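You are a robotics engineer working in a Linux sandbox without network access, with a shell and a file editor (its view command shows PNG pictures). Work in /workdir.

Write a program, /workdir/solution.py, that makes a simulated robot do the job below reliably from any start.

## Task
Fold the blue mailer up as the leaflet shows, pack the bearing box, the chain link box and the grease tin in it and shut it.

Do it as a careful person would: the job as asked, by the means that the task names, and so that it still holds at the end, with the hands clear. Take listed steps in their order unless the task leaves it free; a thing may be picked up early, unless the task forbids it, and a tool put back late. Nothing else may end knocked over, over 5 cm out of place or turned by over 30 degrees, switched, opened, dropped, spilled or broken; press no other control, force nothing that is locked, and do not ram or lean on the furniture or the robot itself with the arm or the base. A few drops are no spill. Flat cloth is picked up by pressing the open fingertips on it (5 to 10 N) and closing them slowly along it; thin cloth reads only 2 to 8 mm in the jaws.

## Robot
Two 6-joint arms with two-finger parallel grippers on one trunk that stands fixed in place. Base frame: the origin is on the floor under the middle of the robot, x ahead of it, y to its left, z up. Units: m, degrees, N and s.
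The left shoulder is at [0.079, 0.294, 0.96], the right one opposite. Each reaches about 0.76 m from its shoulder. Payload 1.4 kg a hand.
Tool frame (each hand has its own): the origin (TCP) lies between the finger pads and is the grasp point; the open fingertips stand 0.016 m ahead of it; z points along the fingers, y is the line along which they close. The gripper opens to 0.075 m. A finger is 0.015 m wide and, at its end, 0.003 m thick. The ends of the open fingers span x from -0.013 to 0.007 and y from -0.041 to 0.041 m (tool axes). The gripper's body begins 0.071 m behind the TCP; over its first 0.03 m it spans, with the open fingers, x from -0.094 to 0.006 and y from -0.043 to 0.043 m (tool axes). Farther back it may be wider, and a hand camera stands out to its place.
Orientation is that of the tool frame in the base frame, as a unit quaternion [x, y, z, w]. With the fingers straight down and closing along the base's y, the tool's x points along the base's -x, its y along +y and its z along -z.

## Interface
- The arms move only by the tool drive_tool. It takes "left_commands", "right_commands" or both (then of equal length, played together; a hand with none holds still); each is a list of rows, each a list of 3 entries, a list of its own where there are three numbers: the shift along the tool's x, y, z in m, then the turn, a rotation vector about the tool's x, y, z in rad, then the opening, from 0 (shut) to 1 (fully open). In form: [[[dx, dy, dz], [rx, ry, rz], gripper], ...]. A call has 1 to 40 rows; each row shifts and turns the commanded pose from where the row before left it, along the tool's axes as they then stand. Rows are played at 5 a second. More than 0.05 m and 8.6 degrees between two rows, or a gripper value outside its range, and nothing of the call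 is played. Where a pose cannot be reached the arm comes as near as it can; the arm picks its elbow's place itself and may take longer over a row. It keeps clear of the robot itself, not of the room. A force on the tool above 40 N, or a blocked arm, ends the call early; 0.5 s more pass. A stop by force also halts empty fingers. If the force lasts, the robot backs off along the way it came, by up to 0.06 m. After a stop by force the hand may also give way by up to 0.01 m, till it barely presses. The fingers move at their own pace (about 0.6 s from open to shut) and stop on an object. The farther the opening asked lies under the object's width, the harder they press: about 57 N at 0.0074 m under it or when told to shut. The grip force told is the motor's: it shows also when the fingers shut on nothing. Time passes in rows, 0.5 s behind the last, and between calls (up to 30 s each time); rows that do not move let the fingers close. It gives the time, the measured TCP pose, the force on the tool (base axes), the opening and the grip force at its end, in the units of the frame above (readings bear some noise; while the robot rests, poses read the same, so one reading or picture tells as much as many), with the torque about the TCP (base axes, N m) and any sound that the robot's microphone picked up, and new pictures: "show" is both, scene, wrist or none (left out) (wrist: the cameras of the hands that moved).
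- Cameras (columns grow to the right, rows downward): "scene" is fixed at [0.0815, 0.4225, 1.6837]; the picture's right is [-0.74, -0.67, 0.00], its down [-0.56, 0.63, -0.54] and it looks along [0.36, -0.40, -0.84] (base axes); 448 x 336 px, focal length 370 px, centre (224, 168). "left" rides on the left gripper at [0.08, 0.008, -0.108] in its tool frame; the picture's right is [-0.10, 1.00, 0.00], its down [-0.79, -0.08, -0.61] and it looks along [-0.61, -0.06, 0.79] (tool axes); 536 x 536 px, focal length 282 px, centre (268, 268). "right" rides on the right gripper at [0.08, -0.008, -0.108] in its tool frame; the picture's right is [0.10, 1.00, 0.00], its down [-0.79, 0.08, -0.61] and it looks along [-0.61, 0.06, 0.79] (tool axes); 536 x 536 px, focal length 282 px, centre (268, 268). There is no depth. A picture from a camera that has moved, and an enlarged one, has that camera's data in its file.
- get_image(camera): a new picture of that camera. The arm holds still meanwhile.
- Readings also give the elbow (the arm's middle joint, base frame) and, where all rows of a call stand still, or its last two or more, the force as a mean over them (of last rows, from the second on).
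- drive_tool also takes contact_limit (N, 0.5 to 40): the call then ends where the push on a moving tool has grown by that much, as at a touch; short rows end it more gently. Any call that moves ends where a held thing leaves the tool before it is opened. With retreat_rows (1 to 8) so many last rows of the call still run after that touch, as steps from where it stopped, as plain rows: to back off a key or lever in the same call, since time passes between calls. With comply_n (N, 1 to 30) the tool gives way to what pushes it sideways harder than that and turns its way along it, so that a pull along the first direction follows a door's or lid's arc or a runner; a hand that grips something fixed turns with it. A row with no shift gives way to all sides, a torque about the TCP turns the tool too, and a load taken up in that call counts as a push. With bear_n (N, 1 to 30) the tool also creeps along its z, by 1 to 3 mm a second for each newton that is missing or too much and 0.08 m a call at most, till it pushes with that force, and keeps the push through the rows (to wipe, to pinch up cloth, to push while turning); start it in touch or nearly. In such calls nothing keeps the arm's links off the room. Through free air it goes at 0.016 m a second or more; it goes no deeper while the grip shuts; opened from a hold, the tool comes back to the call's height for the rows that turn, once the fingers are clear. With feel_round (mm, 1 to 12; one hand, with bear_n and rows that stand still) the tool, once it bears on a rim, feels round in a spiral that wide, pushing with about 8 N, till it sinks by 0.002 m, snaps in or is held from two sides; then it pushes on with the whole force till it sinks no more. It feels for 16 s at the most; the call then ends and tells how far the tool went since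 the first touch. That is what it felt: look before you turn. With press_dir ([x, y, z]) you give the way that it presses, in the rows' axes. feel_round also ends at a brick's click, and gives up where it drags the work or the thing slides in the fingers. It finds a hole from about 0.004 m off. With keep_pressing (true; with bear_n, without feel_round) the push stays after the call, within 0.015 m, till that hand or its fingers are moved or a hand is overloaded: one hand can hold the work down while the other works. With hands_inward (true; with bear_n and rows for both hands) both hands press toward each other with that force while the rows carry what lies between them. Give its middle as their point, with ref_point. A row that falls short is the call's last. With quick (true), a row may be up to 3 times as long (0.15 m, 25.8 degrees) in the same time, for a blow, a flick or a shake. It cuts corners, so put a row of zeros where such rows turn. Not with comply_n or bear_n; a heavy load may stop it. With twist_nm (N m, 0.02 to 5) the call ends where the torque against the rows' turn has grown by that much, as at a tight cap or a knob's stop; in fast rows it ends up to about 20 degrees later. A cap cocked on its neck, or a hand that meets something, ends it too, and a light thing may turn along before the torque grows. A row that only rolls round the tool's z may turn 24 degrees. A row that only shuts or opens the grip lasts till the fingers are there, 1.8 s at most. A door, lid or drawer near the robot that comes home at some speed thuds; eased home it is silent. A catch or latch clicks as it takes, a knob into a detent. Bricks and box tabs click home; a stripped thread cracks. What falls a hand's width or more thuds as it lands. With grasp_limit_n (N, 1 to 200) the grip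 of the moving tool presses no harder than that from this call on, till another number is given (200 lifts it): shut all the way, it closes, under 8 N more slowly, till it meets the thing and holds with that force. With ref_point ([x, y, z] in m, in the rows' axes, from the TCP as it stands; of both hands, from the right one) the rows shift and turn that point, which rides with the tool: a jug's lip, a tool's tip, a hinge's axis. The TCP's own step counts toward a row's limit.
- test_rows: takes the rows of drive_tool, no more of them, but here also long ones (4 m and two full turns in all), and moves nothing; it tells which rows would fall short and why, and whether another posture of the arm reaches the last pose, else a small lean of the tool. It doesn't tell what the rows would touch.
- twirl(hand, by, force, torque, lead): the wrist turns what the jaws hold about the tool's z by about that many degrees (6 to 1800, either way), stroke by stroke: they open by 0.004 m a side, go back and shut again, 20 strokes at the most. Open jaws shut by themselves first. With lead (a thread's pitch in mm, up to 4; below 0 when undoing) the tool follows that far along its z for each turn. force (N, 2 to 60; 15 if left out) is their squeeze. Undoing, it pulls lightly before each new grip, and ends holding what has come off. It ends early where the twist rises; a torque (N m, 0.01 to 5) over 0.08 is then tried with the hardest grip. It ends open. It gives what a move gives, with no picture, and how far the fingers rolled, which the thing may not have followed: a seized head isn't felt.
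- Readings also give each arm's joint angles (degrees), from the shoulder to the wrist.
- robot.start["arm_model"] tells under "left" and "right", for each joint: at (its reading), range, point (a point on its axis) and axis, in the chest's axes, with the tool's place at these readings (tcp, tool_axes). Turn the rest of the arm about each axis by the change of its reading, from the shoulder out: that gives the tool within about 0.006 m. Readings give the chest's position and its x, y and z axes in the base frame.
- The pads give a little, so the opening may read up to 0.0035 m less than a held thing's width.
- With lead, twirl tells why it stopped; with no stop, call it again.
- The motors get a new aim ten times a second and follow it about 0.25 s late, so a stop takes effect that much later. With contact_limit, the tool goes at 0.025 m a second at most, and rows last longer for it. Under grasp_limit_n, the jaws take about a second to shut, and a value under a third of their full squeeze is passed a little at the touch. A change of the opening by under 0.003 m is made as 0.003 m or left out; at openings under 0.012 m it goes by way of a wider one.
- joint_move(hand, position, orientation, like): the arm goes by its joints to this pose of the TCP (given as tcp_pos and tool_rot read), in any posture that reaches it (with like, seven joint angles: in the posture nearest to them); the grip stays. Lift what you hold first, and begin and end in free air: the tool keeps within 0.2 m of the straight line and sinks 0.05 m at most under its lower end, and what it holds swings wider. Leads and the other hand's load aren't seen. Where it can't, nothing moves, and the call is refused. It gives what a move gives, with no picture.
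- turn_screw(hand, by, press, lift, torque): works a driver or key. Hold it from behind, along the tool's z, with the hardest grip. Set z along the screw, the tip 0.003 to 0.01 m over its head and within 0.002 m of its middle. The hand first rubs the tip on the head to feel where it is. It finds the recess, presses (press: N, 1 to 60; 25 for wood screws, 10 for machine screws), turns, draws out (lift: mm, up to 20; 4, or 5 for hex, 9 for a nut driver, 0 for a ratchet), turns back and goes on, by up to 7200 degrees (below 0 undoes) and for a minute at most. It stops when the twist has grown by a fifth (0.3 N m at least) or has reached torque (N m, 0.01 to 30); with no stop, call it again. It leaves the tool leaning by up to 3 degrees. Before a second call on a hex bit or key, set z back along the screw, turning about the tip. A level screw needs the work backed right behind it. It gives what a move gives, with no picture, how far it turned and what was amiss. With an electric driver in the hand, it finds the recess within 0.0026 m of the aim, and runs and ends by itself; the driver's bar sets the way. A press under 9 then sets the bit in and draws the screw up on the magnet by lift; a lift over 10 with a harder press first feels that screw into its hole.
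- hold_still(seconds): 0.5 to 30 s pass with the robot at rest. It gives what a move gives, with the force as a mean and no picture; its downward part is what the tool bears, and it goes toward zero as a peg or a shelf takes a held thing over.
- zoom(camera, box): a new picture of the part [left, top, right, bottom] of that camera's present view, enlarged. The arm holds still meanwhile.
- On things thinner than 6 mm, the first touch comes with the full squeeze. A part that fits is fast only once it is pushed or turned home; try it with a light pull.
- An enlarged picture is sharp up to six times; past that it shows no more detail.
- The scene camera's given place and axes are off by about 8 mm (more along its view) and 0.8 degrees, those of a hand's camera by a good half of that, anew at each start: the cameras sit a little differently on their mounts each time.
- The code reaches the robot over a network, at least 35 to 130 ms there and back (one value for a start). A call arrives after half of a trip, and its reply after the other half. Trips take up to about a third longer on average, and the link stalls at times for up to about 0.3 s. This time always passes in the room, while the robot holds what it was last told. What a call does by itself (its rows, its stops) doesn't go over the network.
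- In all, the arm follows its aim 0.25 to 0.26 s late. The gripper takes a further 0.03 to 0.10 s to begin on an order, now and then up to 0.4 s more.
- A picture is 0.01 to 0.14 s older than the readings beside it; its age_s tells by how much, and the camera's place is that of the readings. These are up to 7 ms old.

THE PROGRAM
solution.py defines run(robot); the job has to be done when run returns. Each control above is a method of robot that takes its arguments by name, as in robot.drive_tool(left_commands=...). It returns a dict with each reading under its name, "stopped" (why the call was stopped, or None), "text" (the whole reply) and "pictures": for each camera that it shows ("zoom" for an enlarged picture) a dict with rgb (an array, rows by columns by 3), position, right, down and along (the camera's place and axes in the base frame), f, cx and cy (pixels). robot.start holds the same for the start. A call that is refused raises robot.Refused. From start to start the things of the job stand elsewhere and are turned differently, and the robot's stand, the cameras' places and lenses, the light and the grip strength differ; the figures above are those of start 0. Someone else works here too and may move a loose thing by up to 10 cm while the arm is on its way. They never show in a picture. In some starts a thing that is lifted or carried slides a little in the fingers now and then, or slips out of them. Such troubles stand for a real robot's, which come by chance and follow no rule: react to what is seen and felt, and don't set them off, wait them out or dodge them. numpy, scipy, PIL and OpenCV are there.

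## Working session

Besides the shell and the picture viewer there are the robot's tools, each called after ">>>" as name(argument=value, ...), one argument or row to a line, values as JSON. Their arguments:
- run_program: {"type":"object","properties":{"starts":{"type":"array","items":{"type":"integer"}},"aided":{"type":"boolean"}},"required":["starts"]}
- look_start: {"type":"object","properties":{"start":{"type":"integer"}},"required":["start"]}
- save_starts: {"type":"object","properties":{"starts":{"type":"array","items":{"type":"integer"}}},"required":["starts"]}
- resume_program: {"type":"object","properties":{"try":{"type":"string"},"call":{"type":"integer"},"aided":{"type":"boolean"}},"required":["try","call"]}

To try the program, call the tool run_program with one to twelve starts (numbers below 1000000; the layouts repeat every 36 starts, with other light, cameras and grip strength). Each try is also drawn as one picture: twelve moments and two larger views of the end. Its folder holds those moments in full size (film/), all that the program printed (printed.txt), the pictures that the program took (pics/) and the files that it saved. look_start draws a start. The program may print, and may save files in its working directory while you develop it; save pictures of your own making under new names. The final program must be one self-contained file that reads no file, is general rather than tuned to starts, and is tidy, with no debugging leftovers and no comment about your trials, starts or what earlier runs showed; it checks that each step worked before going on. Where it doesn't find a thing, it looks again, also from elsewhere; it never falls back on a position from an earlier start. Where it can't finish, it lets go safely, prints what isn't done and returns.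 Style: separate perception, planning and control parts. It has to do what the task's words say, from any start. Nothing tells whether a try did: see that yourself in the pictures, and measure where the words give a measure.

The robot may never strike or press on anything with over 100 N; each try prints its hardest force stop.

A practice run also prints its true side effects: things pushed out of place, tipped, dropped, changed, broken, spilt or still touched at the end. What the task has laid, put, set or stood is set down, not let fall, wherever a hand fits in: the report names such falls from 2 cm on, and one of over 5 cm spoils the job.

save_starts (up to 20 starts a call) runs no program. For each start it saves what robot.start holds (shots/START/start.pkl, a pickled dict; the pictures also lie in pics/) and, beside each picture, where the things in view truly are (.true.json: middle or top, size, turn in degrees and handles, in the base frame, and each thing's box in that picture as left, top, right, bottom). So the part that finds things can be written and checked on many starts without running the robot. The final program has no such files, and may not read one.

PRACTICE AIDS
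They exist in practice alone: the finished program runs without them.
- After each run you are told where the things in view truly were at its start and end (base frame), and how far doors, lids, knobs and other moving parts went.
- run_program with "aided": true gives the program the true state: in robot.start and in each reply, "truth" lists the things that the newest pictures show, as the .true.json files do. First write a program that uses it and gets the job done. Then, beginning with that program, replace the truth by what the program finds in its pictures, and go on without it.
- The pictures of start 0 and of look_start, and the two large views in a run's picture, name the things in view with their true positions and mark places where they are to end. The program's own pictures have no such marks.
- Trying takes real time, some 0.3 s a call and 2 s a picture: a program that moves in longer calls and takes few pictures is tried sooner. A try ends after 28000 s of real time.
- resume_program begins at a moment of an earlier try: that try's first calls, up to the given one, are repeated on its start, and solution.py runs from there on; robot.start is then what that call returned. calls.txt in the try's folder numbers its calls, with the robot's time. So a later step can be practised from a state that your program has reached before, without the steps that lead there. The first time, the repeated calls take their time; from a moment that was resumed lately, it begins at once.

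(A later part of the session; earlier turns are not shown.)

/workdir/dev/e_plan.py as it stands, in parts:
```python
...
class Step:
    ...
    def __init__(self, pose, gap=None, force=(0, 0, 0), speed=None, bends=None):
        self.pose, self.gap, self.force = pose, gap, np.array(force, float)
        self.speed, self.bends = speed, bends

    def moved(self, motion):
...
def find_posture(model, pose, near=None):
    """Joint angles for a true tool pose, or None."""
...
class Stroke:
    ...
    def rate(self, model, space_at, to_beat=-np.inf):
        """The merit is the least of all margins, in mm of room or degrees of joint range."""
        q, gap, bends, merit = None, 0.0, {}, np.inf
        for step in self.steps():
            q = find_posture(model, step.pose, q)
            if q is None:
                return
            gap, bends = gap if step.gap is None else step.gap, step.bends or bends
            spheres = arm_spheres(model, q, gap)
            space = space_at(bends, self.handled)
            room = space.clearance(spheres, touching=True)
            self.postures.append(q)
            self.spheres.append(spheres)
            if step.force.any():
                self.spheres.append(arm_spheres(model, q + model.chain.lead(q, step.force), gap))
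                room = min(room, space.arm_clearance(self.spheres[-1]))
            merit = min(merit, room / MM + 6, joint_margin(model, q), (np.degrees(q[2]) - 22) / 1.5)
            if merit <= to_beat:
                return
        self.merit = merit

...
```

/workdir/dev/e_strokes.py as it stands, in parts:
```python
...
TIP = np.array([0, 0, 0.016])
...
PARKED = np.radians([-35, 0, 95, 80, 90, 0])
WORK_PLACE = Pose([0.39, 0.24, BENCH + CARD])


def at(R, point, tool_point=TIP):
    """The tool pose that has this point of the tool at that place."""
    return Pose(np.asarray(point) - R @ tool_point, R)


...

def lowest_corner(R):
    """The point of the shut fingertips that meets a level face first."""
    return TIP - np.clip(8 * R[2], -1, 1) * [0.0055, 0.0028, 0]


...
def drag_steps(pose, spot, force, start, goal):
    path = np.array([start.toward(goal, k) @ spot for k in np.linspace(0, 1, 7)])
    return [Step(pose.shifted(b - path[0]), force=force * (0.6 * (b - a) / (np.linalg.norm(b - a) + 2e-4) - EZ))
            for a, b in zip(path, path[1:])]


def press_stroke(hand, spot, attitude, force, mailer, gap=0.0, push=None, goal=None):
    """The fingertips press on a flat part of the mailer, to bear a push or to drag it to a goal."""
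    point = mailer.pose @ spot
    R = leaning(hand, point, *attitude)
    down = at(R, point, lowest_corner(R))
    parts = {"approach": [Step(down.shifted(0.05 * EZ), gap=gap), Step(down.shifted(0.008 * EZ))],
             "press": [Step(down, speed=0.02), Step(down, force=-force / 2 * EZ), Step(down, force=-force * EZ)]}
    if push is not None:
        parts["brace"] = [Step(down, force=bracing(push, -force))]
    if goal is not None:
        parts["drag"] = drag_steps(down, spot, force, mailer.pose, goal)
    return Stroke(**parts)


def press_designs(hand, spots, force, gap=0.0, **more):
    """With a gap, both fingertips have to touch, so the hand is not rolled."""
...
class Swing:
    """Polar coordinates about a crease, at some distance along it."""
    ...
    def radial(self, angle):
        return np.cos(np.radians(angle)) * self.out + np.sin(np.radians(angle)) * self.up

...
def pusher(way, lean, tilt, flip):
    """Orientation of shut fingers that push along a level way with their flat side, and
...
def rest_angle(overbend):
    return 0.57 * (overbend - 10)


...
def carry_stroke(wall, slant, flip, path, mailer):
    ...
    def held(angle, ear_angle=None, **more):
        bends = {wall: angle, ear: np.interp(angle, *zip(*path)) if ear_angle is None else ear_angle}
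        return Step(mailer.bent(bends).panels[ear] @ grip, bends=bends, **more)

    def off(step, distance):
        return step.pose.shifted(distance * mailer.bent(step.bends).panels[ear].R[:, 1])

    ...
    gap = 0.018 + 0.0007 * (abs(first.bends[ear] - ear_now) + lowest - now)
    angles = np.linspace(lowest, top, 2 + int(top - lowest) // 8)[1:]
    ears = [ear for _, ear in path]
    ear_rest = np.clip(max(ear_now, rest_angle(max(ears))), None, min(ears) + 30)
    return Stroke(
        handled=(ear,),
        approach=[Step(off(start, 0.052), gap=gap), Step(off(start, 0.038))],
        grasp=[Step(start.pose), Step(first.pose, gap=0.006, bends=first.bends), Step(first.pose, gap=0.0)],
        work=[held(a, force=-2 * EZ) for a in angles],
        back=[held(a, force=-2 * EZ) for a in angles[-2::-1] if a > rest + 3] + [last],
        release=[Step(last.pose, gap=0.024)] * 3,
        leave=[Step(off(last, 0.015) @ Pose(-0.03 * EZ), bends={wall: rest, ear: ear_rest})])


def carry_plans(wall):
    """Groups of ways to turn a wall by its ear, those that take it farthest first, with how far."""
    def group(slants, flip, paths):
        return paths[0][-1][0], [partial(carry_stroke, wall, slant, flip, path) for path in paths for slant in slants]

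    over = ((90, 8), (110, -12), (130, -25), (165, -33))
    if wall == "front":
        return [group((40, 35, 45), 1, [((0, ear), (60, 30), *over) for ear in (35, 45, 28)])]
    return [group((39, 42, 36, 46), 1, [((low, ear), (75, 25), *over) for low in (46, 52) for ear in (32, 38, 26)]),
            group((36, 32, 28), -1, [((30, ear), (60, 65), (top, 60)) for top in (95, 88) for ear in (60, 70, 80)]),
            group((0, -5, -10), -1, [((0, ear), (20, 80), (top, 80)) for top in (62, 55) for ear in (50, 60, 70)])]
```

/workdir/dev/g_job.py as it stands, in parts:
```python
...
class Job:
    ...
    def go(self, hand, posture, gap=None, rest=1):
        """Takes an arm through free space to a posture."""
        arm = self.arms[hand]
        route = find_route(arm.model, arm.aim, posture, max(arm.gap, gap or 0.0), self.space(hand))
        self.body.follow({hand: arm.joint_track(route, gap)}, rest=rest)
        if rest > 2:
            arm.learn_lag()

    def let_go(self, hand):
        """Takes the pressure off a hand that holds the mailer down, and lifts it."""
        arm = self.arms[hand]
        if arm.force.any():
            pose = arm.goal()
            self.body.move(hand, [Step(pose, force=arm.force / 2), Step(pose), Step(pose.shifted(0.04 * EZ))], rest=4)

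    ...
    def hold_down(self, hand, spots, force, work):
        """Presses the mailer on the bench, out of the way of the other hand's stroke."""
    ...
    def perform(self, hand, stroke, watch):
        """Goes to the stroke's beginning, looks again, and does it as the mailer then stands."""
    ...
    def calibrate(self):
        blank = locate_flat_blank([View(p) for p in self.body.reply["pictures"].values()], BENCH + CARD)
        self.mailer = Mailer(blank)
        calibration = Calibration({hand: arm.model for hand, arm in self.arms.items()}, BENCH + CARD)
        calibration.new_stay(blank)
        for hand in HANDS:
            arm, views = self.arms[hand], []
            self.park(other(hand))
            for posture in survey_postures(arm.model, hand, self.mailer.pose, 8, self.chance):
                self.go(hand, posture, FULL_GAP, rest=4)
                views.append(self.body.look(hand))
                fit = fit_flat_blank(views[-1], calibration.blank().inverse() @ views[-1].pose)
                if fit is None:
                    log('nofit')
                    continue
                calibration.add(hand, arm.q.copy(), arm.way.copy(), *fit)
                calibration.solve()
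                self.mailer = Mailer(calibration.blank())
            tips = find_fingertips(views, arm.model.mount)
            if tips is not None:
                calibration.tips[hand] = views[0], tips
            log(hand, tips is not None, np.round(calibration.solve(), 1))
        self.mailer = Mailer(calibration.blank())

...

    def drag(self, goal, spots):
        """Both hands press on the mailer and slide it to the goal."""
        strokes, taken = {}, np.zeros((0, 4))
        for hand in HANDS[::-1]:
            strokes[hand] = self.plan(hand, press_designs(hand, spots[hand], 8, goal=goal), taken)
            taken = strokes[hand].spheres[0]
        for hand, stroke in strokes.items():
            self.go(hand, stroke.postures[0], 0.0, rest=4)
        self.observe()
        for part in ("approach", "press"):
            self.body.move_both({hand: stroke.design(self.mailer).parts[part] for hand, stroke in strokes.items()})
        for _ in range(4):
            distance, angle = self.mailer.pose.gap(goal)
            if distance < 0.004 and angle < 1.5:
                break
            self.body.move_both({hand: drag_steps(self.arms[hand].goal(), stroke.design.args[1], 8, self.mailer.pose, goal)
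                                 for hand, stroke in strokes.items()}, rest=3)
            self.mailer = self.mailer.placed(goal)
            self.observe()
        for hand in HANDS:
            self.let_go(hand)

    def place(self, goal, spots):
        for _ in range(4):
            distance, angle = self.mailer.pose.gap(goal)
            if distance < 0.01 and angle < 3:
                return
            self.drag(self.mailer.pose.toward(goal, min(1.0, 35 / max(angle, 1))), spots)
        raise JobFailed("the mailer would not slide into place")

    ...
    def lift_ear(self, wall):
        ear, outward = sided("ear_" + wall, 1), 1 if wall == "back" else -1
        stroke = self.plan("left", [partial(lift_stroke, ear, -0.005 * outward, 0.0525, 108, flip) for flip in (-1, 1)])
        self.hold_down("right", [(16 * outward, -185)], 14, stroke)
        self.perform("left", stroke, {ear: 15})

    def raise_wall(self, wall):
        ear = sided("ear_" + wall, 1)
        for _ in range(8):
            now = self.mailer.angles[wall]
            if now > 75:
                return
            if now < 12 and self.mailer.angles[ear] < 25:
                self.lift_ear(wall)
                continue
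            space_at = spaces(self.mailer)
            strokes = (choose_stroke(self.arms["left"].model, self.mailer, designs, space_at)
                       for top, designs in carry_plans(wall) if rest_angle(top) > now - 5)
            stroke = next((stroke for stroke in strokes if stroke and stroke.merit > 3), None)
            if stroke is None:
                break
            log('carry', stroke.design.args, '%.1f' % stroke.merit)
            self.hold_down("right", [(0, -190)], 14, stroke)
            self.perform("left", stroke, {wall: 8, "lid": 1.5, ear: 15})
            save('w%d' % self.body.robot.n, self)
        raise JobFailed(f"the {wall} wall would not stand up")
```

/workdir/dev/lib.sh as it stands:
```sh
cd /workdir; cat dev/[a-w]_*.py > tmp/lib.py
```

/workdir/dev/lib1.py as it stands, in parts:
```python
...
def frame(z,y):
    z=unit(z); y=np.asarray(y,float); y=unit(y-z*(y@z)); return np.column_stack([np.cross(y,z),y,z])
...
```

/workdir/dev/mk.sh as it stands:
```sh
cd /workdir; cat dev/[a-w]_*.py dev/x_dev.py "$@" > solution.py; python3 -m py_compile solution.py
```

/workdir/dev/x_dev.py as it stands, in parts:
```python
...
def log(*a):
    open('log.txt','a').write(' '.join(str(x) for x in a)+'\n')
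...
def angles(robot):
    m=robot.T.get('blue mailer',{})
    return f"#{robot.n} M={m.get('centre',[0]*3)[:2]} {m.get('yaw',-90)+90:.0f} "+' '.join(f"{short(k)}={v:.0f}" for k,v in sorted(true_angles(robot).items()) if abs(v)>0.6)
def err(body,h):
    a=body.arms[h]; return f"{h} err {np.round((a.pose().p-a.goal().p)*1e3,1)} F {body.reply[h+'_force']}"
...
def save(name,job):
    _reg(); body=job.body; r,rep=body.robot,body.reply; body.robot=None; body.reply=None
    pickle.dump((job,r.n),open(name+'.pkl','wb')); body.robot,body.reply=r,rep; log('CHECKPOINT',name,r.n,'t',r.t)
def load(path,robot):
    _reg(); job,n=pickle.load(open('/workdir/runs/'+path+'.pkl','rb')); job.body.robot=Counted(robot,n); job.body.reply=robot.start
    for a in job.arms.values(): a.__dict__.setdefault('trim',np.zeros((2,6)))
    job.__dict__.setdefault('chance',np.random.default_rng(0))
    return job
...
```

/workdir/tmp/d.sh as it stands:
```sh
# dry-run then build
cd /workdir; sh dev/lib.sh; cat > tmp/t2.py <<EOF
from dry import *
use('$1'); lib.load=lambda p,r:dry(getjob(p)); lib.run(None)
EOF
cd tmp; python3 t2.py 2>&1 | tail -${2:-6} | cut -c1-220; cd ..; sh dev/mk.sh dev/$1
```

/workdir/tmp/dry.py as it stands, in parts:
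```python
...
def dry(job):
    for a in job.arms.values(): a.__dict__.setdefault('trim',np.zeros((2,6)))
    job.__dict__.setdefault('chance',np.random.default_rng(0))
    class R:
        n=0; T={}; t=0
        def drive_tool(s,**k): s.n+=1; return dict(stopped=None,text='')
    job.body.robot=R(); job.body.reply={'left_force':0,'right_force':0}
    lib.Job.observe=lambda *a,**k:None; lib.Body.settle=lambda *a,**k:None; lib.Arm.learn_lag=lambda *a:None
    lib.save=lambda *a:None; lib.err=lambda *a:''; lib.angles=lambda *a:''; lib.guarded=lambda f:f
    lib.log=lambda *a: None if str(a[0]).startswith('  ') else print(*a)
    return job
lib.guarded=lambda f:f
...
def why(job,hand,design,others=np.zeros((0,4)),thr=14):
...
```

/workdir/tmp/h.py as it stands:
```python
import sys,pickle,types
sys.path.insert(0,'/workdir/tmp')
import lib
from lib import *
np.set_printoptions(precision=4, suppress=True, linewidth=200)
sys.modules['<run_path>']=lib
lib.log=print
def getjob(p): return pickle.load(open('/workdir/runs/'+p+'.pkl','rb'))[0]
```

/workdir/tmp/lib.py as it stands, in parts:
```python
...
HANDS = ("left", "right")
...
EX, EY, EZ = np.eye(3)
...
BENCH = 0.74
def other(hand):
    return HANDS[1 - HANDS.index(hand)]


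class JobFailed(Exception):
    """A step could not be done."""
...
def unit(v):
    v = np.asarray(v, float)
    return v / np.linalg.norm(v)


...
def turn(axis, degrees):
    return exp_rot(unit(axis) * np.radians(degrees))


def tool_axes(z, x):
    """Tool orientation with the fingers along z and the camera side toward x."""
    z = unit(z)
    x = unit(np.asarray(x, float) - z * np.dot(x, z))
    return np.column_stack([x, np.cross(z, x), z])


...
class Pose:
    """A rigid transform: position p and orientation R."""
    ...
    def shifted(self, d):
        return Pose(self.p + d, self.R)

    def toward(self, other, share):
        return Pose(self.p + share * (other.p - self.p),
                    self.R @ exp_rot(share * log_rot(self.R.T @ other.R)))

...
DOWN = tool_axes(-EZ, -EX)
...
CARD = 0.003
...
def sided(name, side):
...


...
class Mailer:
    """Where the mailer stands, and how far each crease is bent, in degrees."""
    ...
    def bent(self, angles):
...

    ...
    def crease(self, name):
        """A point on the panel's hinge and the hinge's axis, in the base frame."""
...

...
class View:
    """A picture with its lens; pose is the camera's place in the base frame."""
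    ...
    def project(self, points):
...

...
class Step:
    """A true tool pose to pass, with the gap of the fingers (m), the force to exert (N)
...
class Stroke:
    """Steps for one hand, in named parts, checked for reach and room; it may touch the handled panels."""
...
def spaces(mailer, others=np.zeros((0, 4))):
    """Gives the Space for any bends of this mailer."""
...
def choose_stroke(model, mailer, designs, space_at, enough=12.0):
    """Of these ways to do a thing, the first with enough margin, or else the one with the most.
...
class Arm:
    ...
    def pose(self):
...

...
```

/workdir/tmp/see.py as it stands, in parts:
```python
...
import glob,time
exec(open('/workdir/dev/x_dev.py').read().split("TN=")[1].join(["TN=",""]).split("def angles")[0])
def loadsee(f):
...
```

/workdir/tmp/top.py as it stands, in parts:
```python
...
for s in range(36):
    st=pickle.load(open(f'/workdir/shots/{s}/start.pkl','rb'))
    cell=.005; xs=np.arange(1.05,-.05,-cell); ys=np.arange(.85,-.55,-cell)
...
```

```bash
cd /workdir; python3 - <<'EOF'
s=open('dev/e_strokes.py').read()
s=s.replace('''def lowest_corner(R):
    """The point of the shut fingertips that meets a level face first."""
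    return TIP - np.clip(8 * R[2], -1, 1) * [0.0055, 0.0028, 0]
''','''def leading_corner(R, way=-EZ):
    """The point of the shut fingertips that, going this way, meets a face first."""
    return TIP + np.clip(8 * way @ R, -1, 1) * [0.0055, 0.0028, 0]
''').replace("lowest_corner(","leading_corner(")
a=s.index('    over = ((90, 8)'); b=s.index('            group((36, 32, 28)')
s=s[:a]+'''    if wall == "front":
        return [group((41, 37, 45), 1, [((0, ear), (60, 28), (85, 0), (105, -18), (120, -25)) for ear in (35, 48)])]
    over = ((75, 25), (90, 8), (110, -12), (130, -25), (165, -33))
    return [group((39, 42, 36, 46), 1, [((low, ear), *over) for low in (46, 52) for ear in (32, 38, 26)]),
'''+s[b:]
s=s.replace('''        work=[held(a, force=-2 * EZ) for a in angles],
        back=[held(a, force=-2 * EZ) for a in angles[-2::-1] if a > rest + 3] + [last],''','''        work=[bearing(a) for a in angles],
        back=[bearing(a) for a in angles[-2::-1] if a > rest + 3] + [last],''')
s=s.replace('''    def off(step, distance):''','''    def bearing(angle):
        return held(angle, force=-np.interp(angle, (100, 160), (2, 5)) * EZ)

    def off(step, distance):''')
s=s.rstrip()+'''


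def tip_over_stroke(name, along, length, top, lean, flip, mailer):
    """Gets behind the edge of a flap that stands off the bench, and pushes it over."""
    swing, now = Swing(mailer, name, along), mailer.angles[name]
    R, corner = pusher(-swing.out, lean, -4, flip)
    rest = rest_angle(top)

    def step(angle, beyond=0.0, force=0.0, bend=None):
        under_edge = swing.point(min(angle, 90), length) + beyond * swing.out - 0.013 * EZ
        point = under_edge if angle < 90 else swing.point(angle, length - 0.013, -CARD / 2)
        return Step(at(R, point, corner), force=force * swing.radial(angle + 90), bends={name: bend or angle})

    first, clear = step(now, 0.014), step(min(rest, 90) - 18, 0.006, bend=rest)
    return Stroke(
        approach=[Step(first.pose.shifted(0.04 * EZ), gap=0.0), first],
        work=[step(a, force=a / 60) for a in np.linspace(now, top, 2 + int(top - now) // 9)],
        leave=[step(a, bend=max(a, rest)) for a in np.linspace(top, min(rest, 90) - 10, 8)[1:]]
        + [clear, Step(clear.pose.shifted(0.035 * EZ))])


def ear_stroke(ear, top, lean, first_heading, follow, roll, mailer):
    """Pushes the ear of a standing wall round with the fingertips, and lets it spring back.

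    The fingers point at the hinge from first_heading, and follow that share of the ear's turn."""
    rising = np.sign(mailer.crease(ear)[1][2])
    swing, now = Swing(mailer, ear, -0.008 * rising), mailer.angles[ear]
    down, rest = -rising * swing.axis, max(now, rest_angle(top))

    def step(angle, behind=0.0, force=0.0):
        inward = -swing.radial(first_heading + follow * angle)
        R = turn(np.cross(down, inward), lean) @ turn(down, roll) @ tool_axes(down, inward)
        way = swing.radial(angle + 90)
        return Step(at(R, swing.point(angle, 0.041, -CARD / 2 - behind), leading_corner(R, way)),
                    force=force * way, bends={ear: max(angle, now if force else min(rest, 999))})

    first, last = step(now, 0.011), step(rest - 5, 0.008)
    first.bends = {ear: now}
    return Stroke(
        handled=(ear,),
        approach=[Step(first.pose @ Pose(-0.055 * EZ), gap=0.0), first],
        work=[step(a, force=0.3 + a / 150) for a in np.linspace(now, top, 2 + int(top - now) // 12)],
        leave=[step(a) for a in np.linspace(top, rest, 6)[1:]] + [last, Step(last.pose @ Pose(-0.06 * EZ))])


def ear_designs(ear):
    shapes = sorted(product((25, 38, 50), (-10, -30), (0.3, 0.55, 0.05), range(0, 360, 45)),
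                    key=lambda shape: shape[0] + shape[3] % 90 / 3)
    return [[partial(ear_stroke, ear, top, *shape) for shape in shapes] for top in (156, 145, 134)]


'''
s=s.replace("bends={ear: max(angle, now if force else min(rest, 999))}","bends={ear: angle if force else max(angle, rest)}")
open('dev/e_strokes.py','w').write(s)

s=open('dev/g_job.py').read()
a=s.index('    def raise_wall(')
s=s[:a]+'''    def first_feasible(self, hand, groups, enough=4.0):
        """The best stroke of the first group of designs that has one with enough margin, or None."""
        space_at = spaces(self.mailer)
        for designs in groups:
            stroke = choose_stroke(self.arms[hand].model, self.mailer, designs, space_at)
            if stroke is not None and stroke.merit > enough:
                log('plan', hand, stroke.design.func.__name__, stroke.design.args, '%.1f' % stroke.merit)
                return stroke
        raise JobFailed(f"the {hand} hand has no room to work")

    def raise_wall(self, wall):
        ear = sided("ear_" + wall, 1)
        for _ in range(8):
            now, ear_now = self.mailer.angles[wall], self.mailer.angles[ear]
            if now > 76:
                return
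            if now < 12 and ear_now < 25:
                self.lift_ear(wall)
                continue
            if wall == "front" and now > 35 and ear_now < 22:
                groups = [[partial(tip_over_stroke, wall, along, 0.0626, 168, lean, flip)
                           for lean in (0, 15) for flip in (1, -1)] for along in (-0.03, 0.02)]
            else:
                groups = [designs for top, designs in carry_plans(wall) if rest_angle(top) > now - 5]
            stroke = self.first_feasible("left", groups)
            self.hold_down("right", [(0, -190)], 14, stroke)
            self.perform("left", stroke, {wall: 8, ear: 15, sided("ear_" + wall, -1): 6})
            save('w%d' % self.body.robot.n, self)
        raise JobFailed(f"the {wall} wall would not stand up")

    def fold_ear(self, wall, side):
        ear, hand = sided("ear_" + wall, side), HANDS[side < 0]
        for _ in range(3):
            stroke = self.first_feasible(hand, ear_designs(ear))
            self.hold_down(other(hand), [(0, -190 * side)], 14, stroke)
            self.perform(hand, stroke, {wall: 4, ear: 15})
            if self.mailer.angles[ear] > 62:
                return
        raise JobFailed(f"the {ear} would not fold in")


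'''
open('dev/g_job.py','w').write(s)
EOF
cat > dev/e17.py <<'EOF'
SPOTS={'left':[(-10,185),(-20,130)],'right':[(-10,-185),(-20,-130)]}
@guarded
def run(robot):
    job=load('031_start0/c2',robot); job.mailer=job.mailer.bent({'ear_back_right':-12})
    job.place(Pose([0.425,0.235,BENCH+CARD]),SPOTS); save('c3',job)
    job.raise_wall('front'); save('c4',job)
    for side in (1,-1):
        for wall in ('front','back'): job.fold_ear(wall,side)
        save('c5%d'%side,job)
EOF
python3 - <<'EOF'
s=open('/workdir/dev/g_job.py').read()
s=s.replace('''        for hand, stroke in strokes.items():
            self.go(hand, stroke.postures[0], 0.0, rest=4)''','''        for hand in HANDS:
            self.let_go(hand)
        for hand, stroke in strokes.items():
            self.go(hand, stroke.postures[0], 0.0, rest=4)''')
open('/workdir/dev/g_job.py','w').write(s)
EOF
time sh tmp/d.sh e17.py 24
```

```text
plan right press_stroke ('right', array([-0.01 , -0.185,  0.   ]), (15, 0, 0), 8) 24.8
plan left press_stroke ('left', array([-0.01 ,  0.185,  0.   ]), (0, 25, 0), 8) 13.6
plan left lift_stroke ('ear_front_left', 0.005, 0.0525, 108, -1) 16.8
hold right (array([-0.016, -0.185,  0.   ]), (15, 0, 0)) 26.5
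plan left carry_stroke ('front', 41, 1, ((0, 35), (60, 28), (85, 0), (105, -18), (120, -25))) 19.2
hold right (array([ 0.  , -0.19,  0.  ]), (15, 0, 0)) 21.8
Traceback (most recent call last):
  File "/workdir/tmp/t2.py", line 2, in <module>
    use('e17.py'); lib.load=lambda p,r:dry(getjob(p)); lib.run(None)
                                                       ~~~~~~~^^^^^^
  File "<string>", line 6, in run
  File "/workdir/tmp/lib.py", line 1635, in raise_wall
    stroke = self.first_feasible("left", groups)
  File "/workdir/tmp/lib.py", line 1619, in first_feasible
    raise JobFailed(f"the {hand} hand has no room to work")
lib.JobFailed: the left hand has no room to work
real	0m1.801s
user	0m1.862s
sys	0m0.096s
```

```bash
cd /workdir/tmp; cat > t.py <<'EOF'
from dry import *
job=dry(getjob('031_start0/c2'))
job.mailer=Mailer(Pose([.425,.235,.743]),{'back':81,'front':62,'ear_front_left':5})
for lean in (0,15):
  for flip in (1,-1): why(job,'left',partial(tip_over_stroke,'front',-.03,.0626,168,lean,flip),thr=6)
EOF
python3 t.py | cut -c1-420
```

```text
('front', -0.03, 0.0626, 168, 0, 1) work11:tucklink0=3 work12:tucklink0=-0 leave0:tucklink0=5
('front', -0.03, 0.0626, 168, 0, -1) work10:tucklink0=4 work11:tucklink0=-1 work12:tucklink0=-4 leave0:tucklink0=1
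('front', -0.03, 0.0626, 168, 15, 1) work12:wing_rightlink0=1
('front', -0.03, 0.0626, 168, 15, -1) work10:tucklink0=5 work11:tucklink0=1 work12:tucklink0=-3 leave0:tucklink0=3
```

```bash
cd /workdir; python3 - <<'EOF'
s=open('dev/e_strokes.py').read()
s=s.replace('''def tip_over_stroke(name, along, length, top, lean, flip, mailer):''','''def tip_over_stroke(name, along, length, top, tilt, flip, mailer):''').replace('''    R, corner = pusher(-swing.out, lean, -4, flip)
    rest = rest_angle(top)''','''    R, corner = pusher(-swing.out, 0, tilt, flip)
    rest = rest_angle(top)''')
open('dev/e_strokes.py','w').write(s)
s=open('dev/g_job.py').read()
s=s.replace('''168, lean, flip)
                           for lean in (0, 15) for''','''168, tilt, flip)
                           for tilt in (8, 16) for''')
open('dev/g_job.py','w').write(s)
EOF
time sh tmp/d.sh e17.py 12
```

```text
plan left ear_stroke ('ear_front_left', 156, 25, -30, 0.3, 0) 14.4
hold right (array([ 0.  , -0.19,  0.  ]), (15, 0, 0)) 21.8
Traceback (most recent call last):
  File "/workdir/tmp/t2.py", line 2, in <module>
    use('e17.py'); lib.load=lambda p,r:dry(getjob(p)); lib.run(None)
                                                       ~~~~~~~^^^^^^
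  File "<string>", line 8, in run
  File "/workdir/tmp/lib.py", line 1644, in fold_ear
    stroke = self.first_feasible(hand, ear_designs(ear))
  File "/workdir/tmp/lib.py", line 1619, in first_feasible
    raise JobFailed(f"the {hand} hand has no room to work")
lib.JobFailed: the left hand has no room to work
real	0m5.083s
user	0m5.202s
sys	0m0.079s
```

```bash
cd /workdir/tmp; cat > t.py <<'EOF'
from dry import *
from multiprocessing import Pool
job=dry(getjob('031_start0/c2'))
def f(a):
    x,y,ear,top=a; side=1 if 'left' in ear else -1; hand=HANDS[side<0]
    ang={'back':81,'front':88}
    if 'back' in ear: ang[sided('ear_front',side)]=82
    M=Mailer(Pose([x,y,.743]),ang)
    D=[partial(ear_stroke,ear,top,l,h,k,r) for l in (15,30,42,54) for h in (5,-10,-30) for k in (0.05,.3,.55,.8) for r in range(0,360,45)]
    s=choose_stroke(job.arms[hand].model,M,D,spaces(M),25)
    return a,(round(s.merit),s.design.args[2:]) if s else None
with Pool(2) as p:
    for r in p.map(f,[(x,.235,e,t) for x in (.425,.38) for e in ('ear_back_left','ear_back_right','ear_front_right') for t in (156,136)]): print(r)
job.mailer=Mailer(Pose([.425,.235,.743]),{'back':81,'front':88,'ear_front_left':82})
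for r in (0,90,180,270): why(job,'left',partial(ear_stroke,'ear_back_left',145,42,-10,.4,r),thr=4)
EOF
python3 t.py | cut -c1-330
```

```text
((0.425, 0.235, 'ear_back_left', 156), None)
((0.425, 0.235, 'ear_back_left', 136), None)
((0.425, 0.235, 'ear_back_right', 156), None)
((0.425, 0.235, 'ear_back_right', 136), None)
((0.425, 0.235, 'ear_front_right', 156), (17, (42, -30, 0.3, 180)))
((0.425, 0.235, 'ear_front_right', 136), (23, (42, 5, 0.05, 180)))
((0.38, 0.235, 'ear_back_left', 156), None)
((0.38, 0.235, 'ear_back_left', 136), (4, (30, 5, 0.05, 0)))
((0.38, 0.235, 'ear_back_right', 156), None)
((0.38, 0.235, 'ear_back_right', 136), None)
((0.38, 0.235, 'ear_front_right', 156), (17, (42, -30, 0.3, 180)))
((0.38, 0.235, 'ear_front_right', 136), (26, (30, 5, 0.05, 180)))
('ear_back_left', 145, 42, -10, 0.4, 0) approach0:IK[-28, 98, 14, 92, 62, 54] approach1:IK[-25, 98, 14, 92, 61, 54] work0:IK[-25, 97, 14, 92, 61, 53] work1:IK[-26, 93, 14, 92, 60, 55] work2:IK[-27, 80, 40, 88, 59, 58] work12:IK[-20, 36, 126, 6, 57, 120] work13:IK[-18, 34, 130, -1, 59, 125] leave0:IK[-21, 36, 125, 8, 56, 118]
('ear_back_left', 145, 42, -10, 0.4, 90) approach0:IK[-22, 98, 14, 92, 59, -31] approach1:IK[-19, 99, 14, 92, 58, -29] work0:IK[-19, 97, 14, 92, 58, -30] work1:IK[-20, 94, 14, 92, 57, -28] work2:IK[-21, 91, 14, 92, 56, -25] work3:IK[-22, 81, 30, 90, 55, -21] work13:wing_left[-77,-28,-88]=3
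('ear_back_left', 145, 42, -10, 0.4, 180) approach0:IK[-21, 86, 14, 92, 59, -123] approach1:IK[-18, 88, 14, 92, 58, -122] work0:IK[-18, 82, 22, 92, 58, -123] work1:IK[-19, 71, 45, 90, 57, -119] work2:wing_left[-68,10,-50]=-3 work2:j5=4 work3:wing_left[-77,28,-88]=-3 work4:wing_left[-77,28,-88]=-8 work5:wing_left[-77,28,-88]=-7 w
('ear_back_left', 145, 42, -10, 0.4, 270) approach0:IK[-26, 84, 14, 92, 65, 125] approach1:IK[-24, 77, 41, 92, 61, 125] work0:IK[-24, 73, 49, 91, 61, 125] work1:IK[-25, 66, 61, 83, 60, 125] work2:IK[-26, 60, 72, 75, 59, 125] work3:IK[-26, 55, 82, 68, 57, 125] work4:IK[-26, 50, 90, 61, 56, 125] work5:IK[-26, 46, 99, 53, 55, 125] 
```

```bash
cd /workdir; python3 - <<'EOF'
s=open('dev/e_strokes.py').read()
a=s.index('def ear_stroke(')
s=s[:a]+'''def push_stroke(name, along, radius, top, first, last, mailer):
    """Pushes a flap round with the fingertips, and lets it spring back.

    first and last: the tool's orientations at the two ends of the push, in the mailer's frame."""
    swing, now = Swing(mailer, name, along), mailer.angles[name]
    rest = max(now, rest_angle(top))

    def step(angle, behind=0.0, force=0.0):
        R = mailer.pose.R @ Pose(R=first).toward(Pose(R=last), np.clip((angle - now) / (top - now), 0, 1)).R
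        way = swing.radial(angle + 90)
        return Step(at(R, swing.point(angle, radius, -CARD / 2 - behind), leading_corner(R, way)),
                    force=force * way, bends={name: angle if force or behind > 0.01 else max(angle, rest)})

    start, clear = step(now, 0.013), step(rest - 5, 0.008)
    work = [step(a, force=0.3 + a / 150) for a in np.linspace(now, top, 2 + int(top - now) // 12)]
    for each in work:
        each.fits = each.pose.R[:, 2] @ unit(each.force) > (-0.15 if each is work[0] else -0.3)
    return Stroke(
        handled=(name,),
        approach=[Step(start.pose @ Pose(-0.055 * EZ), gap=0.0), start], work=work,
        leave=[step(a) for a in np.linspace(top, rest, 6)[1:]] + [clear, Step(clear.pose @ Pose(-0.06 * EZ))])


ATTITUDES = [turn(EZ, bearing) @ turn(EY, -lean) @ turn(EZ, roll) @ DOWN
             for lean, bearings in ((0, 1), (15, 6), (30, 12), (42, 16), (54, 18))
             for bearing in np.arange(bearings) * 360 / bearings for roll in range(0, 360, 45)]


def steered_designs(model, mailer, design, space_at):
    """Fills in the two orientations of a design: pairs, near to each other, that suit its two ends."""
    firsts, lasts = [], []
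    for R in ATTITUDES:
        stroke = design(R, R, mailer)
        work = stroke.parts["work"]
        for suited, steps in ((firsts, [work[0], *stroke.parts["approach"]]), (lasts, work[-1:])):
            end = Stroke(stroke.handled, end=steps)
            end.rate(model, space_at, 3.0)
            if end.merit > 3.0:
                suited.append((min(end.merit, 16), R, end.postures[0]))
    pairs = sorted(product(firsts, lasts), key=lambda pair: (
        6 * np.abs(pair[0][2] - pair[1][2]).sum() - min(pair[0][0], pair[1][0])))
    return [partial(design, first[1], last[1]) for first, last in pairs[:80]]


'''
open('dev/e_strokes.py','w').write(s)
s=open('dev/e_plan.py').read()
s=s.replace("        self.speed, self.bends = speed, bends\n","        self.speed, self.bends, self.fits = speed, bends, True\n")
s=s.replace("            q = find_posture(model, step.pose, q)\n","            q = find_posture(model, step.pose, q) if step.fits else None\n")
open('dev/e_plan.py','w').write(s)
s=open('dev/g_job.py').read()
s=s.replace('''            stroke = self.first_feasible(hand, ear_designs(ear))
''','''            lower = -0.008 * np.sign(self.mailer.crease(ear)[1][2])
            stroke = self.first_feasible(hand, (self.steered(hand, partial(push_stroke, ear, lower, 0.041, top))
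                                                for top in (156, 145, 134)))
''').replace('''    def raise_wall(''','''    def steered(self, hand, design):
        return steered_designs(self.arms[hand].model, self.mailer, design, spaces(self.mailer))

    def raise_wall(''').replace("log('plan', hand, stroke.design.func.__name__, stroke.design.args, '%.1f' % stroke.merit)","logplan(hand, stroke)")
open('dev/g_job.py','w').write(s)
s=open('dev/x_dev.py').read()
s=s.replace("def err(","""def logplan(hand,s):
    f=lambda a:('z%s x%s'%(np.round(a[:,2],1),np.round(a[:,0],1)) if a.ndim==2 else str(np.round(a,3))) if isinstance(a,np.ndarray) else str(round(a,3) if isinstance(a,float) else a)
    log('plan',hand,s.design.func.__name__,' '.join(map(f,s.design.args)).replace('  ',' ').replace('. ',' '),'m%.0f'%s.merit)
def err(""")
open('dev/x_dev.py','w').write(s)
s=open('tmp/dry.py').read()
s=s.replace("lib.guarded=lambda f:f\ndef use","lib.guarded=lambda f:f\nexec('def logplan'+open('/workdir/dev/x_dev.py').read().split('def logplan')[1].split('def err')[0],lib.__dict__)\ndef use")
open('tmp/dry.py','w').write(s)
EOF
cat > dev/e17.py <<'EOF'
SPOTS={'left':[(-10,185),(-20,130)],'right':[(-10,-185),(-20,-130)]}
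@guarded
def run(robot):
    job=load('031_start0/c2',robot); job.mailer=job.mailer.bent({'ear_back_right':-12})
    job.place(Pose([0.425,0.235,BENCH+CARD]),SPOTS); save('c3',job)
    job.raise_wall('front'); save('c4',job)
    job.place(Pose([0.375,0.235,BENCH+CARD]),SPOTS)
    for side in (1,-1):
        for wall in ('back','front'): job.fold_ear(wall,side)
        save('c5%d'%side,job)
EOF
time sh tmp/d.sh e17.py 12
```

```text
hold right (array([ 0.  , -0.19,  0.  ]), (15, 0, 0)) 23.1
Traceback (most recent call last):
  File "/workdir/tmp/t2.py", line 2, in <module>
    use('e17.py'); lib.load=lambda p,r:dry(getjob(p)); lib.run(None)
                                                       ~~~~~~~^^^^^^
  File "<string>", line 9, in run
  File "/workdir/tmp/lib.py", line 1662, in fold_ear
    stroke = self.first_feasible(hand, (self.steered(hand, partial(push_stroke, ear, lower, 0.041, top))
  File "/workdir/tmp/lib.py", line 1633, in first_feasible
    raise JobFailed(f"the {hand} hand has no room to work")
lib.JobFailed: the right hand has no room to work
real	0m17.409s
user	0m17.320s
sys	0m0.097s
```

```bash
cd /workdir/tmp; cat > t.py <<'EOF'
from dry import *
from multiprocessing import Pool
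job=dry(getjob('031_start0/c2'))
def f(a):
    x,y,yaw,ear,hand,top=a; side=1 if 'left' in ear else -1
    ang={'back':81,'front':88,ear:-5}
    M=Mailer(Pose([x,y,.743],turn(EZ,yaw)),ang); m=job.arms[hand].model
    lower = -0.008 * np.sign(M.crease(ear)[1][2]); sp=spaces(M)
    D=steered_designs(m,M,partial(push_stroke,ear,lower,.041,top),sp)
    s=choose_stroke(m,M,D,sp,16)
    return a,len(D),(round(s.merit),[(np.round(R[:,2],1).tolist(),np.round(R[:,0],1).tolist()) for R in s.design.args[-2:]]) if s else None
with Pool(2) as p:
    for r in p.map(f,[(.375,.235,0,'ear_back_left','left',156),(.375,.235,0,'ear_back_right','right',100),(.375,.235,0,'ear_back_right','left',156),(.375,.235,-15,'ear_back_right','right',150),(.35,.235,-25,'ear_back_right','right',150),(.375,.235,0,'ear_front_right','right',156),(.375,.235,0,'ear_front_right','left',156),(.375,.235,0,'ear_front_left','left',156)]): print(r)
EOF
python3 t.py | cut -c1-330
```

```text
((0.375, 0.235, 0, 'ear_back_left', 'left', 156), 80, (10, [([-0.1, -0.2, -1.0], [-0.5, -0.8, 0.3]), ([0.4, -0.7, -0.6], [-0.4, -0.7, 0.6])]))
((0.375, 0.235, 0, 'ear_back_right', 'right', 100), 0, None)
((0.375, 0.235, 0, 'ear_back_right', 'left', 156), 0, None)
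((0.375, 0.235, -15, 'ear_back_right', 'right', 150), 80, (13, [([-0.3, 0.6, -0.7], [0.9, -0.2, -0.5]), ([0.0, 0.7, -0.7], [0.7, -0.5, -0.5])]))
((0.35, 0.235, -25, 'ear_back_right', 'right', 150), 80, (13, [([-0.3, 0.6, -0.7], [0.9, -0.2, -0.5]), ([0.0, 0.7, -0.7], [1.0, -0.0, -0.0])]))
((0.375, 0.235, 0, 'ear_front_right', 'right', 156), 80, (17, [([0.0, 0.5, -0.9], [-0.7, 0.6, 0.4]), ([0.0, 0.7, -0.7], [-0.7, 0.5, 0.5])]))
((0.375, 0.235, 0, 'ear_front_right', 'left', 156), 80, (16, [([0.0, 0.0, -1.0], [0.0, 1.0, 0.0]), ([0.0, 0.0, -1.0], [0.0, 1.0, 0.0])]))
((0.375, 0.235, 0, 'ear_front_left', 'left', 156), 80, (16, [([0.0, 0.0, -1.0], [-0.0, -1.0, 0.0]), ([0.0, 0.0, -1.0], [-0.0, -1.0, 0.0])]))
```

```bash
cd /workdir/tmp; cat > t.py <<'EOF'
from dry import *
from multiprocessing import Pool
job=dry(getjob('031_start0/c2'))
def f(a):
    x,y,yaw=a; out=[]; P=Pose([x,y,.743],turn(EZ,yaw))
    M=Mailer(P,{'back':81,'ear_front_left':50}); s=choose_stroke(job.arms['left'].model,M,carry_plans('front')[0][1],spaces(M),20); out.append(round(s.merit) if s else 0)
    for ear,hand in (('ear_back_left','left'),('ear_back_right','right')):
        M=Mailer(P,{'back':81,'front':88,ear:-5}); m=job.arms[hand].model
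        lower = -0.008 * np.sign(M.crease(ear)[1][2]); sp=spaces(M)
        D=steered_designs(m,M,partial(push_stroke,ear,lower,.041,150),sp)
        s=choose_stroke(m,M,D,sp,16); out.append(round(s.merit) if s else 0)
    return a,out
with Pool(2) as p:
    for r in p.map(f,[(.38,.228,-14),(.365,.228,-18),(.39,.228,-10),(.36,.228,-10),(.375,.228,14),(.35,.228,-5)]): print(r)
EOF
python3 t.py | cut -c1-330
```

```text
((0.38, 0.228, -14), [16, 0, 9])
((0.365, 0.228, -18), [13, 0, 13])
((0.39, 0.228, -10), [19, 0, 9])
((0.36, 0.228, -10), [8, 8, 9])
((0.375, 0.228, 14), [0, 10, 0])
((0.35, 0.228, -5), [0, 10, 8])
```

```bash
cd /workdir; cat tmp/tab.py | head -40; ls shots | wc -l; ls shots/3 shots/3/pics; head -c 600 shots/3/pics/*scene.true.json
```

```text
import json,pickle,numpy as np
names=set()
for s in range(36):
    T={}
    for c in ['scene','left','right']:
        for t in json.load(open(f'shots/{s}/pics/000_{c}.true.json'))['things']:
            T[t['name']]=t
    names|=set(T)
    st=pickle.load(open(f'shots/{s}/start.pkl','rb'))
    m=T.get('blue mailer')
    o=f"{s:2d} M {m['centre']} {m['size']} {m['yaw']} " if m else f'{s} none'
    for n in ['bearing box','chain link box','grease tin']:
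        t=T.get(n)
        o+=f"| {t['centre'][:2]} {t['size']} {t['yaw']} " if t else '| -'
    print(o)
    print('    ',st['left_tcp_pos'],st['right_tcp_pos'],st['chest position'],np.round(st['pictures']['scene']['position'],2),st['pictures']['scene']['f'],st['pictures']['left']['f'], st['pictures']['right']['f'])
print(names)
36
shots/3:
pics
start.pkl

shots/3/pics:
000_left.json
000_left.png
000_left.true.json
000_right.json
000_right.png
000_right.true.json
000_scene.json
000_scene.png
000_scene.true.json
{"time_s": 0.0, "things": [{"name": "blue mailer", "centre": [0.465, 0.179, 0.741], "size": [0.186, 0.113, 0.003], "yaw": -71.0, "tilt": 0, "foot_top_z": [0.74, 0.743], "box": [172, 180, 219, 199]}, {"name": "bearing box", "centre": [0.524, -0.175, 0.752], "size": [0.046, 0.044, 0.017], "yaw": -86.0, "tilt": 0, "foot_top_z": [0.744, 0.761], "box": [245, 210, 262, 222]}, {"name": "blue mailer inside", "top": [0.469, 0.181, 0.743], "size": [0.142, 0.086], "yaw": -71.0}, {"name": "chain link box", "centre": [0.45, -0.175, 0.752], "size": [0.06, 0.036, 0.017], "yaw": -93.0, "tilt": 0, "foot_top_z"
```

```bash
cd /workdir; cat > tmp/t.py <<'EOF'
from h import *
tiles=[]
for s in range(36):
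    st=pickle.load(open(f'/workdir/shots/{s}/start.pkl','rb')); v=View(st['pictures']['scene'])
    xs=np.arange(.62,.12,-.004); ys=np.arange(.6,-.1,-.004)
    G=np.stack(np.meshgrid(xs,ys,[.74],indexing='ij'),-1)[:,:,0]
    p=v.project(G).astype('f4'); im=cv2.remap(v.rgb,p[...,0]-.5,p[...,1]-.5,cv2.INTER_LINEAR)
    for x,c in ((.3,(255,255,0)),(.35,(255,0,0))):
        r=int((.62-x)/.004); im[r,::4]=c
    cv2.putText(im,str(s),(2,12),0,.4,(255,255,255)); tiles.append(im)
im=np.vstack([np.hstack(tiles[i*6:i*6+6]) for i in range(6)])
cv2.imwrite('/workdir/tmp/m.png',im[...,::-1])
EOF
cd tmp; python3 t.py
```

```text
(no output)
```

View /workdir/tmp/m.png

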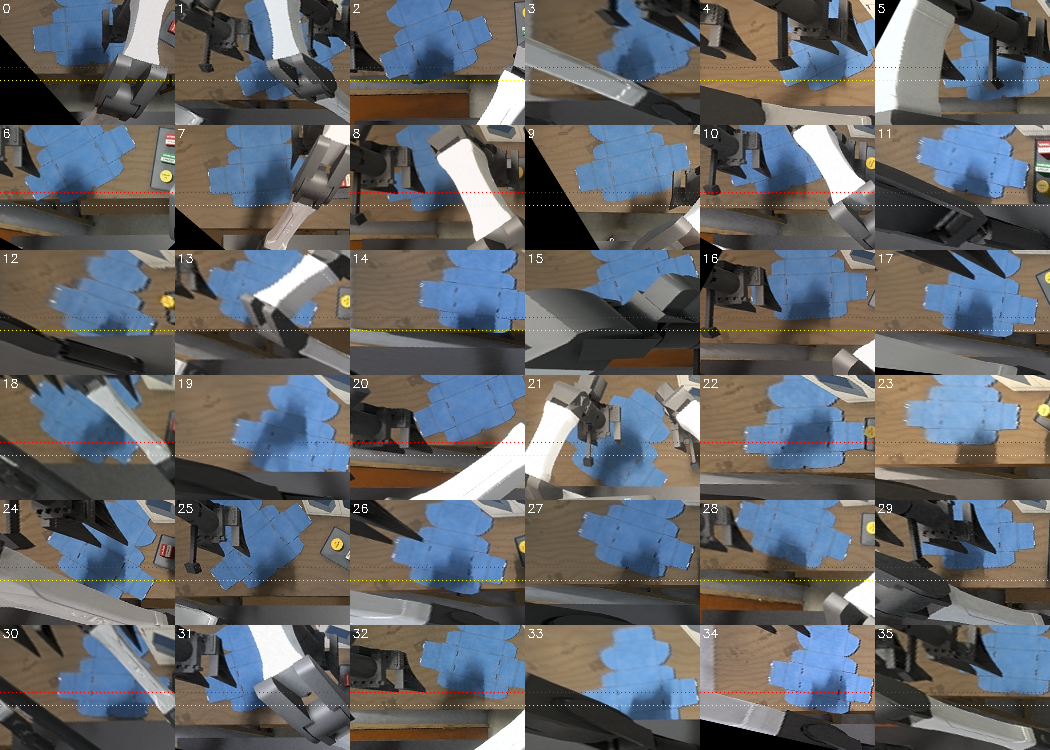

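```bash
cd /workdir; python3 - <<'EOF'
s=open('dev/e_strokes.py').read()
s=s.replace('''WORK_PLACE = Pose([0.39, 0.24, BENCH + CARD])
''','''BENCH_FRONT = 0.34


def bench_place(x, y, yaw):
    return Pose([x, y, BENCH + CARD], turn(EZ, yaw))


# Where the mailer has to stand for the arms to reach each of its parts.
WALL_PLACES = {"back": bench_place(0.375, 0.23, 14), "front": bench_place(0.39, 0.228, -10)}
EAR_PLACES = {1: bench_place(0.365, 0.235, 4), -1: bench_place(0.372, 0.228, -15)}
''')
s=s.replace('''        parts["drag"] = drag_steps(down, spot, force, mailer.pose, goal)
''','''        parts["drag"] = drag_steps(down, spot, force, mailer.pose, goal)
    parts["approach"][0].fits = goal is None and point[0] > BENCH_FRONT or goal is not None and (goal @ spot)[0] > BENCH_FRONT
''')
open('dev/e_strokes.py','w').write(s)
s=open('dev/g_job.py').read()
s=s.replace("[(16 * outward, -185)]","[(x, -185) for x in (16 * outward, 0, 16)]").replace("[(0, -190)]","[(0, -190), (16, -190)]").replace("[(0, -190 * side)]","[(0, -190 * side), (16, -190 * side)]")
s=s.replace('''        ear = sided("ear_" + wall, 1)
        for _ in range(8):''','''        ear = sided("ear_" + wall, 1)
        self.place(WALL_PLACES[wall])
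        for _ in range(8):''').replace('''        for _ in range(3):
            lower''','''        for _ in range(3):
            self.place(EAR_PLACES[side])
            lower''')
s=s.replace("def place(self, goal, spots):","def place(self, goal):").replace("max(angle, 1))), spots)","max(angle, 1))))").replace("def drag(self, goal, spots):","def drag(self, goal):")
s=s.replace("press_designs(hand, spots[hand], 8, goal=goal)","press_designs(hand, drag_spots(hand, self.mailer), 8, goal=goal)")
s=s.replace("log('plan', hand, stroke.design.func.__name__, stroke.design.args, '%.1f' % stroke.merit)","logplan(hand, stroke)")
open('dev/g_job.py','w').write(s)
s=open('dev/e_strokes.py').read()
s=s.replace('''def press_stroke(''','''def drag_spots(hand, mailer):
    """Flat parts of the mailer, in mm, on which this hand may press to slide it."""
    side = 1 if hand == "left" else -1
    spots = [(20, 125), (0, 125), (40, 125), (0, 70)] if mailer.angles["back"] < 20 else [(0, 185), (20, 185), (38, 185)]
    return [(x, side * y) for x, y in spots]


def press_stroke(''')
open('dev/e_strokes.py','w').write(s)
EOF
cat > dev/e17.py <<'EOF'
@guarded
def run(robot):
    job=load('031_start0/c2',robot); job.mailer=job.mailer.bent({'ear_back_right':-12})
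    job.raise_wall('front'); save('c4',job)
    for side in (1,-1):
        for wall in ('back','front'): job.fold_ear(wall,side)
        save('c5%d'%side,job)
EOF
time sh tmp/d.sh e17.py 5
```

```text
plan left press_stroke left [0  0.185 0  ] (0, 50, 0) 8 m20
plan right push_stroke ear_back_right 0.008 0.041 156 z[-0.3 0.6 -0.7] x[ 0.9 -0.2 -0.5] z[ 0  0.7 -0.7] x[ 1 -0 -0.] m10
hold left (array([0.  , 0.19, 0.  ]), (0, 0, 0)) 28.5
plan right push_stroke ear_front_right -0.008 0.041 156 z[-0.1 0.2 -1 ] x[ 0.5 -0.8 -0.3] z[-0.2 0.4 -0.9] x[ 0.4 -0.8 -0.5] m14
hold left (array([0.  , 0.19, 0.  ]), (0, 0, 0)) 28.5
real	0m17.613s
user	0m16.546s
sys	0m0.146s
```

>>> resume_program(
  try="031_start0",
  call=111,
  aided=true,
)

```text
start 0: the program ran to its end; ended at 325 s after 33 calls; force stops 0; side effects: spares mailer right inner is still touched; picture: runs/032_start0/film.png
truly, at the start (base frame, m): blue mailer middle [0.488, 0.246, 0.741], turned -85.0 degrees; bearing box middle [0.511, -0.099, 0.752], turned -27.0 degrees; blue mailer inside top [0.492, 0.246, 0.743], turned -85.0 degrees; chain link box middle [0.473, -0.162, 0.752], turned -34.0 degrees; grease tin middle [0.436, -0.224, 0.753], turned -31.0 degrees; blue mailer front wall middle [0.401, 0.238, 0.741], turned to 0.0 degrees (shut 90.0, open 0.0); blue mailer right front ear middle [0.412, 0.124, 0.741], turned to -0.0 degrees (shut 90.0, open 0.0); blue mailer left front ear middle [0.392, 0.353, 0.741], turned to -0.0 degrees (shut 90.0, open 0.0); blue mailer right outer wall middle [0.499, 0.121, 0.741], turned to -0.0 degrees (shut 90.0, open 0.0); blue mailer right wall top middle [0.502, 0.087, 0.741], turned to 0.0 degrees (shut 90.0, open 0.0); blue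 mailer left outer wall middle [0.477, 0.37, 0.741], turned to -0.0 degrees (shut 90.0, open 0.0); blue mailer right inner wall middle [0.505, 0.053, 0.741], turned to 0.0 degrees (shut 90.0, open 0.0); blue mailer back wall middle [0.576, 0.254, 0.741], turned to -0.0 degrees (shut 90.0, open 0.0); blue mailer left wall top middle [0.474, 0.405, 0.741], turned to 0.0 degrees (shut 90.0, open 0.0); blue mailer right back ear middle [0.584, 0.139, 0.741], turned to 0.0 degrees (shut 90.0, open 0.0); blue mailer left inner wall middle [0.471, 0.439, 0.741], turned to 0.0 degrees (shut 90.0, open 0.0)
truly, at the end (base frame, m): blue mailer middle [0.396, 0.23, 0.742], turned -98.0 degrees; bearing box middle [0.511, -0.099, 0.752], turned -27.0 degrees; blue mailer inside top [0.4, 0.23, 0.743], turned -98.0 degrees; blue mailer right inner wall middle [0.37, 0.038, 0.741], turned to 0.2 degrees (shut 90.0, open 0.0); blue mailer right wall top middle [0.374, 0.072, 0.741], turned to 0.2 degrees (shut 90.0, open 0.0); blue mailer left front ear middle [0.325, 0.35, 0.758], turned to 40.6 degrees (shut 90.0, open 0.0); blue mailer right outer wall middle [0.379, 0.107, 0.742], turned to -0.5 degrees (shut 90.0, open 0.0); blue mailer right back ear middle [0.449, 0.108, 0.77], turned to -12.3 degrees (shut 90.0, open 0.0); blue mailer left wall top middle [0.418, 0.389, 0.742], turned to -0.1 degrees (shut 90.0, open 0.0); blue mailer right front ear middle [0.295, 0.128, 0.742], turned to 1.3 degrees (shut 90.0, open 0.0); blue mailer left outer wall middle [0.413, 0.354, 0.742], turned to 0.1 degrees (shut 90.0, open 0.0); blue mailer left inner wall middle [0.423, 0.423, 0.742], turned to 0.0 degrees (shut 90.0, open 0.0); blue mailer right lid wing middle [0.466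, 0.115, 0.857], turned to 0.0 degrees (shut 90.0, open 0.0); blue mailer front wall middle [0.309, 0.242, 0.742], turned to -0.2 degrees (shut 90.0, open 0.0); blue mailer left back ear middle [0.473, 0.336, 0.771], turned to 5.7 degrees (shut 90.0, open 0.0); blue mailer left lid wing middle [0.494, 0.323, 0.856], turned to 0.0 degrees (shut 90.0, open 0.0)
truly, parts that move: blue mailer front wall turns from 90 (shut) to 0 (open) degrees: 0 at the start, -0.4 to 0 on the way, -0.2 at the end; blue mailer right front ear turns from 90 (shut) to 0 (open) degrees: -0 at the start, -0 to 2.4 on the way, 1.3 at the end; blue mailer left front ear turns from 90 (shut) to 0 (open) degrees: -0 at the start, -0 to 71.9 on the way, 40.6 at the end; blue mailer right outer wall turns from 90 (shut) to 0 (open) degrees: -0 at the start, -10 to 2.6 on the way, -0.5 at the end; blue mailer right wall top turns from 90 (shut) to 0 (open) degrees: 0 at the start, -0.3 to 2.9 on the way, 0.2 at the end; blue mailer left outer wall turns from 90 (shut) to 0 (open) degrees: -0 at the start, -0 to 2.6 on the way, 0.1 at the end; blue mailer right inner wall turns from 90 (shut) to 0 (open) degrees: 0 at the start, 0 to 4.4 on the way, 0.2 at the end; blue mailer back wall turns from 90 (shut) to 0 (open) degrees: -0 at the start, -0 to 149.5 on the way, 76.1 at the end
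```

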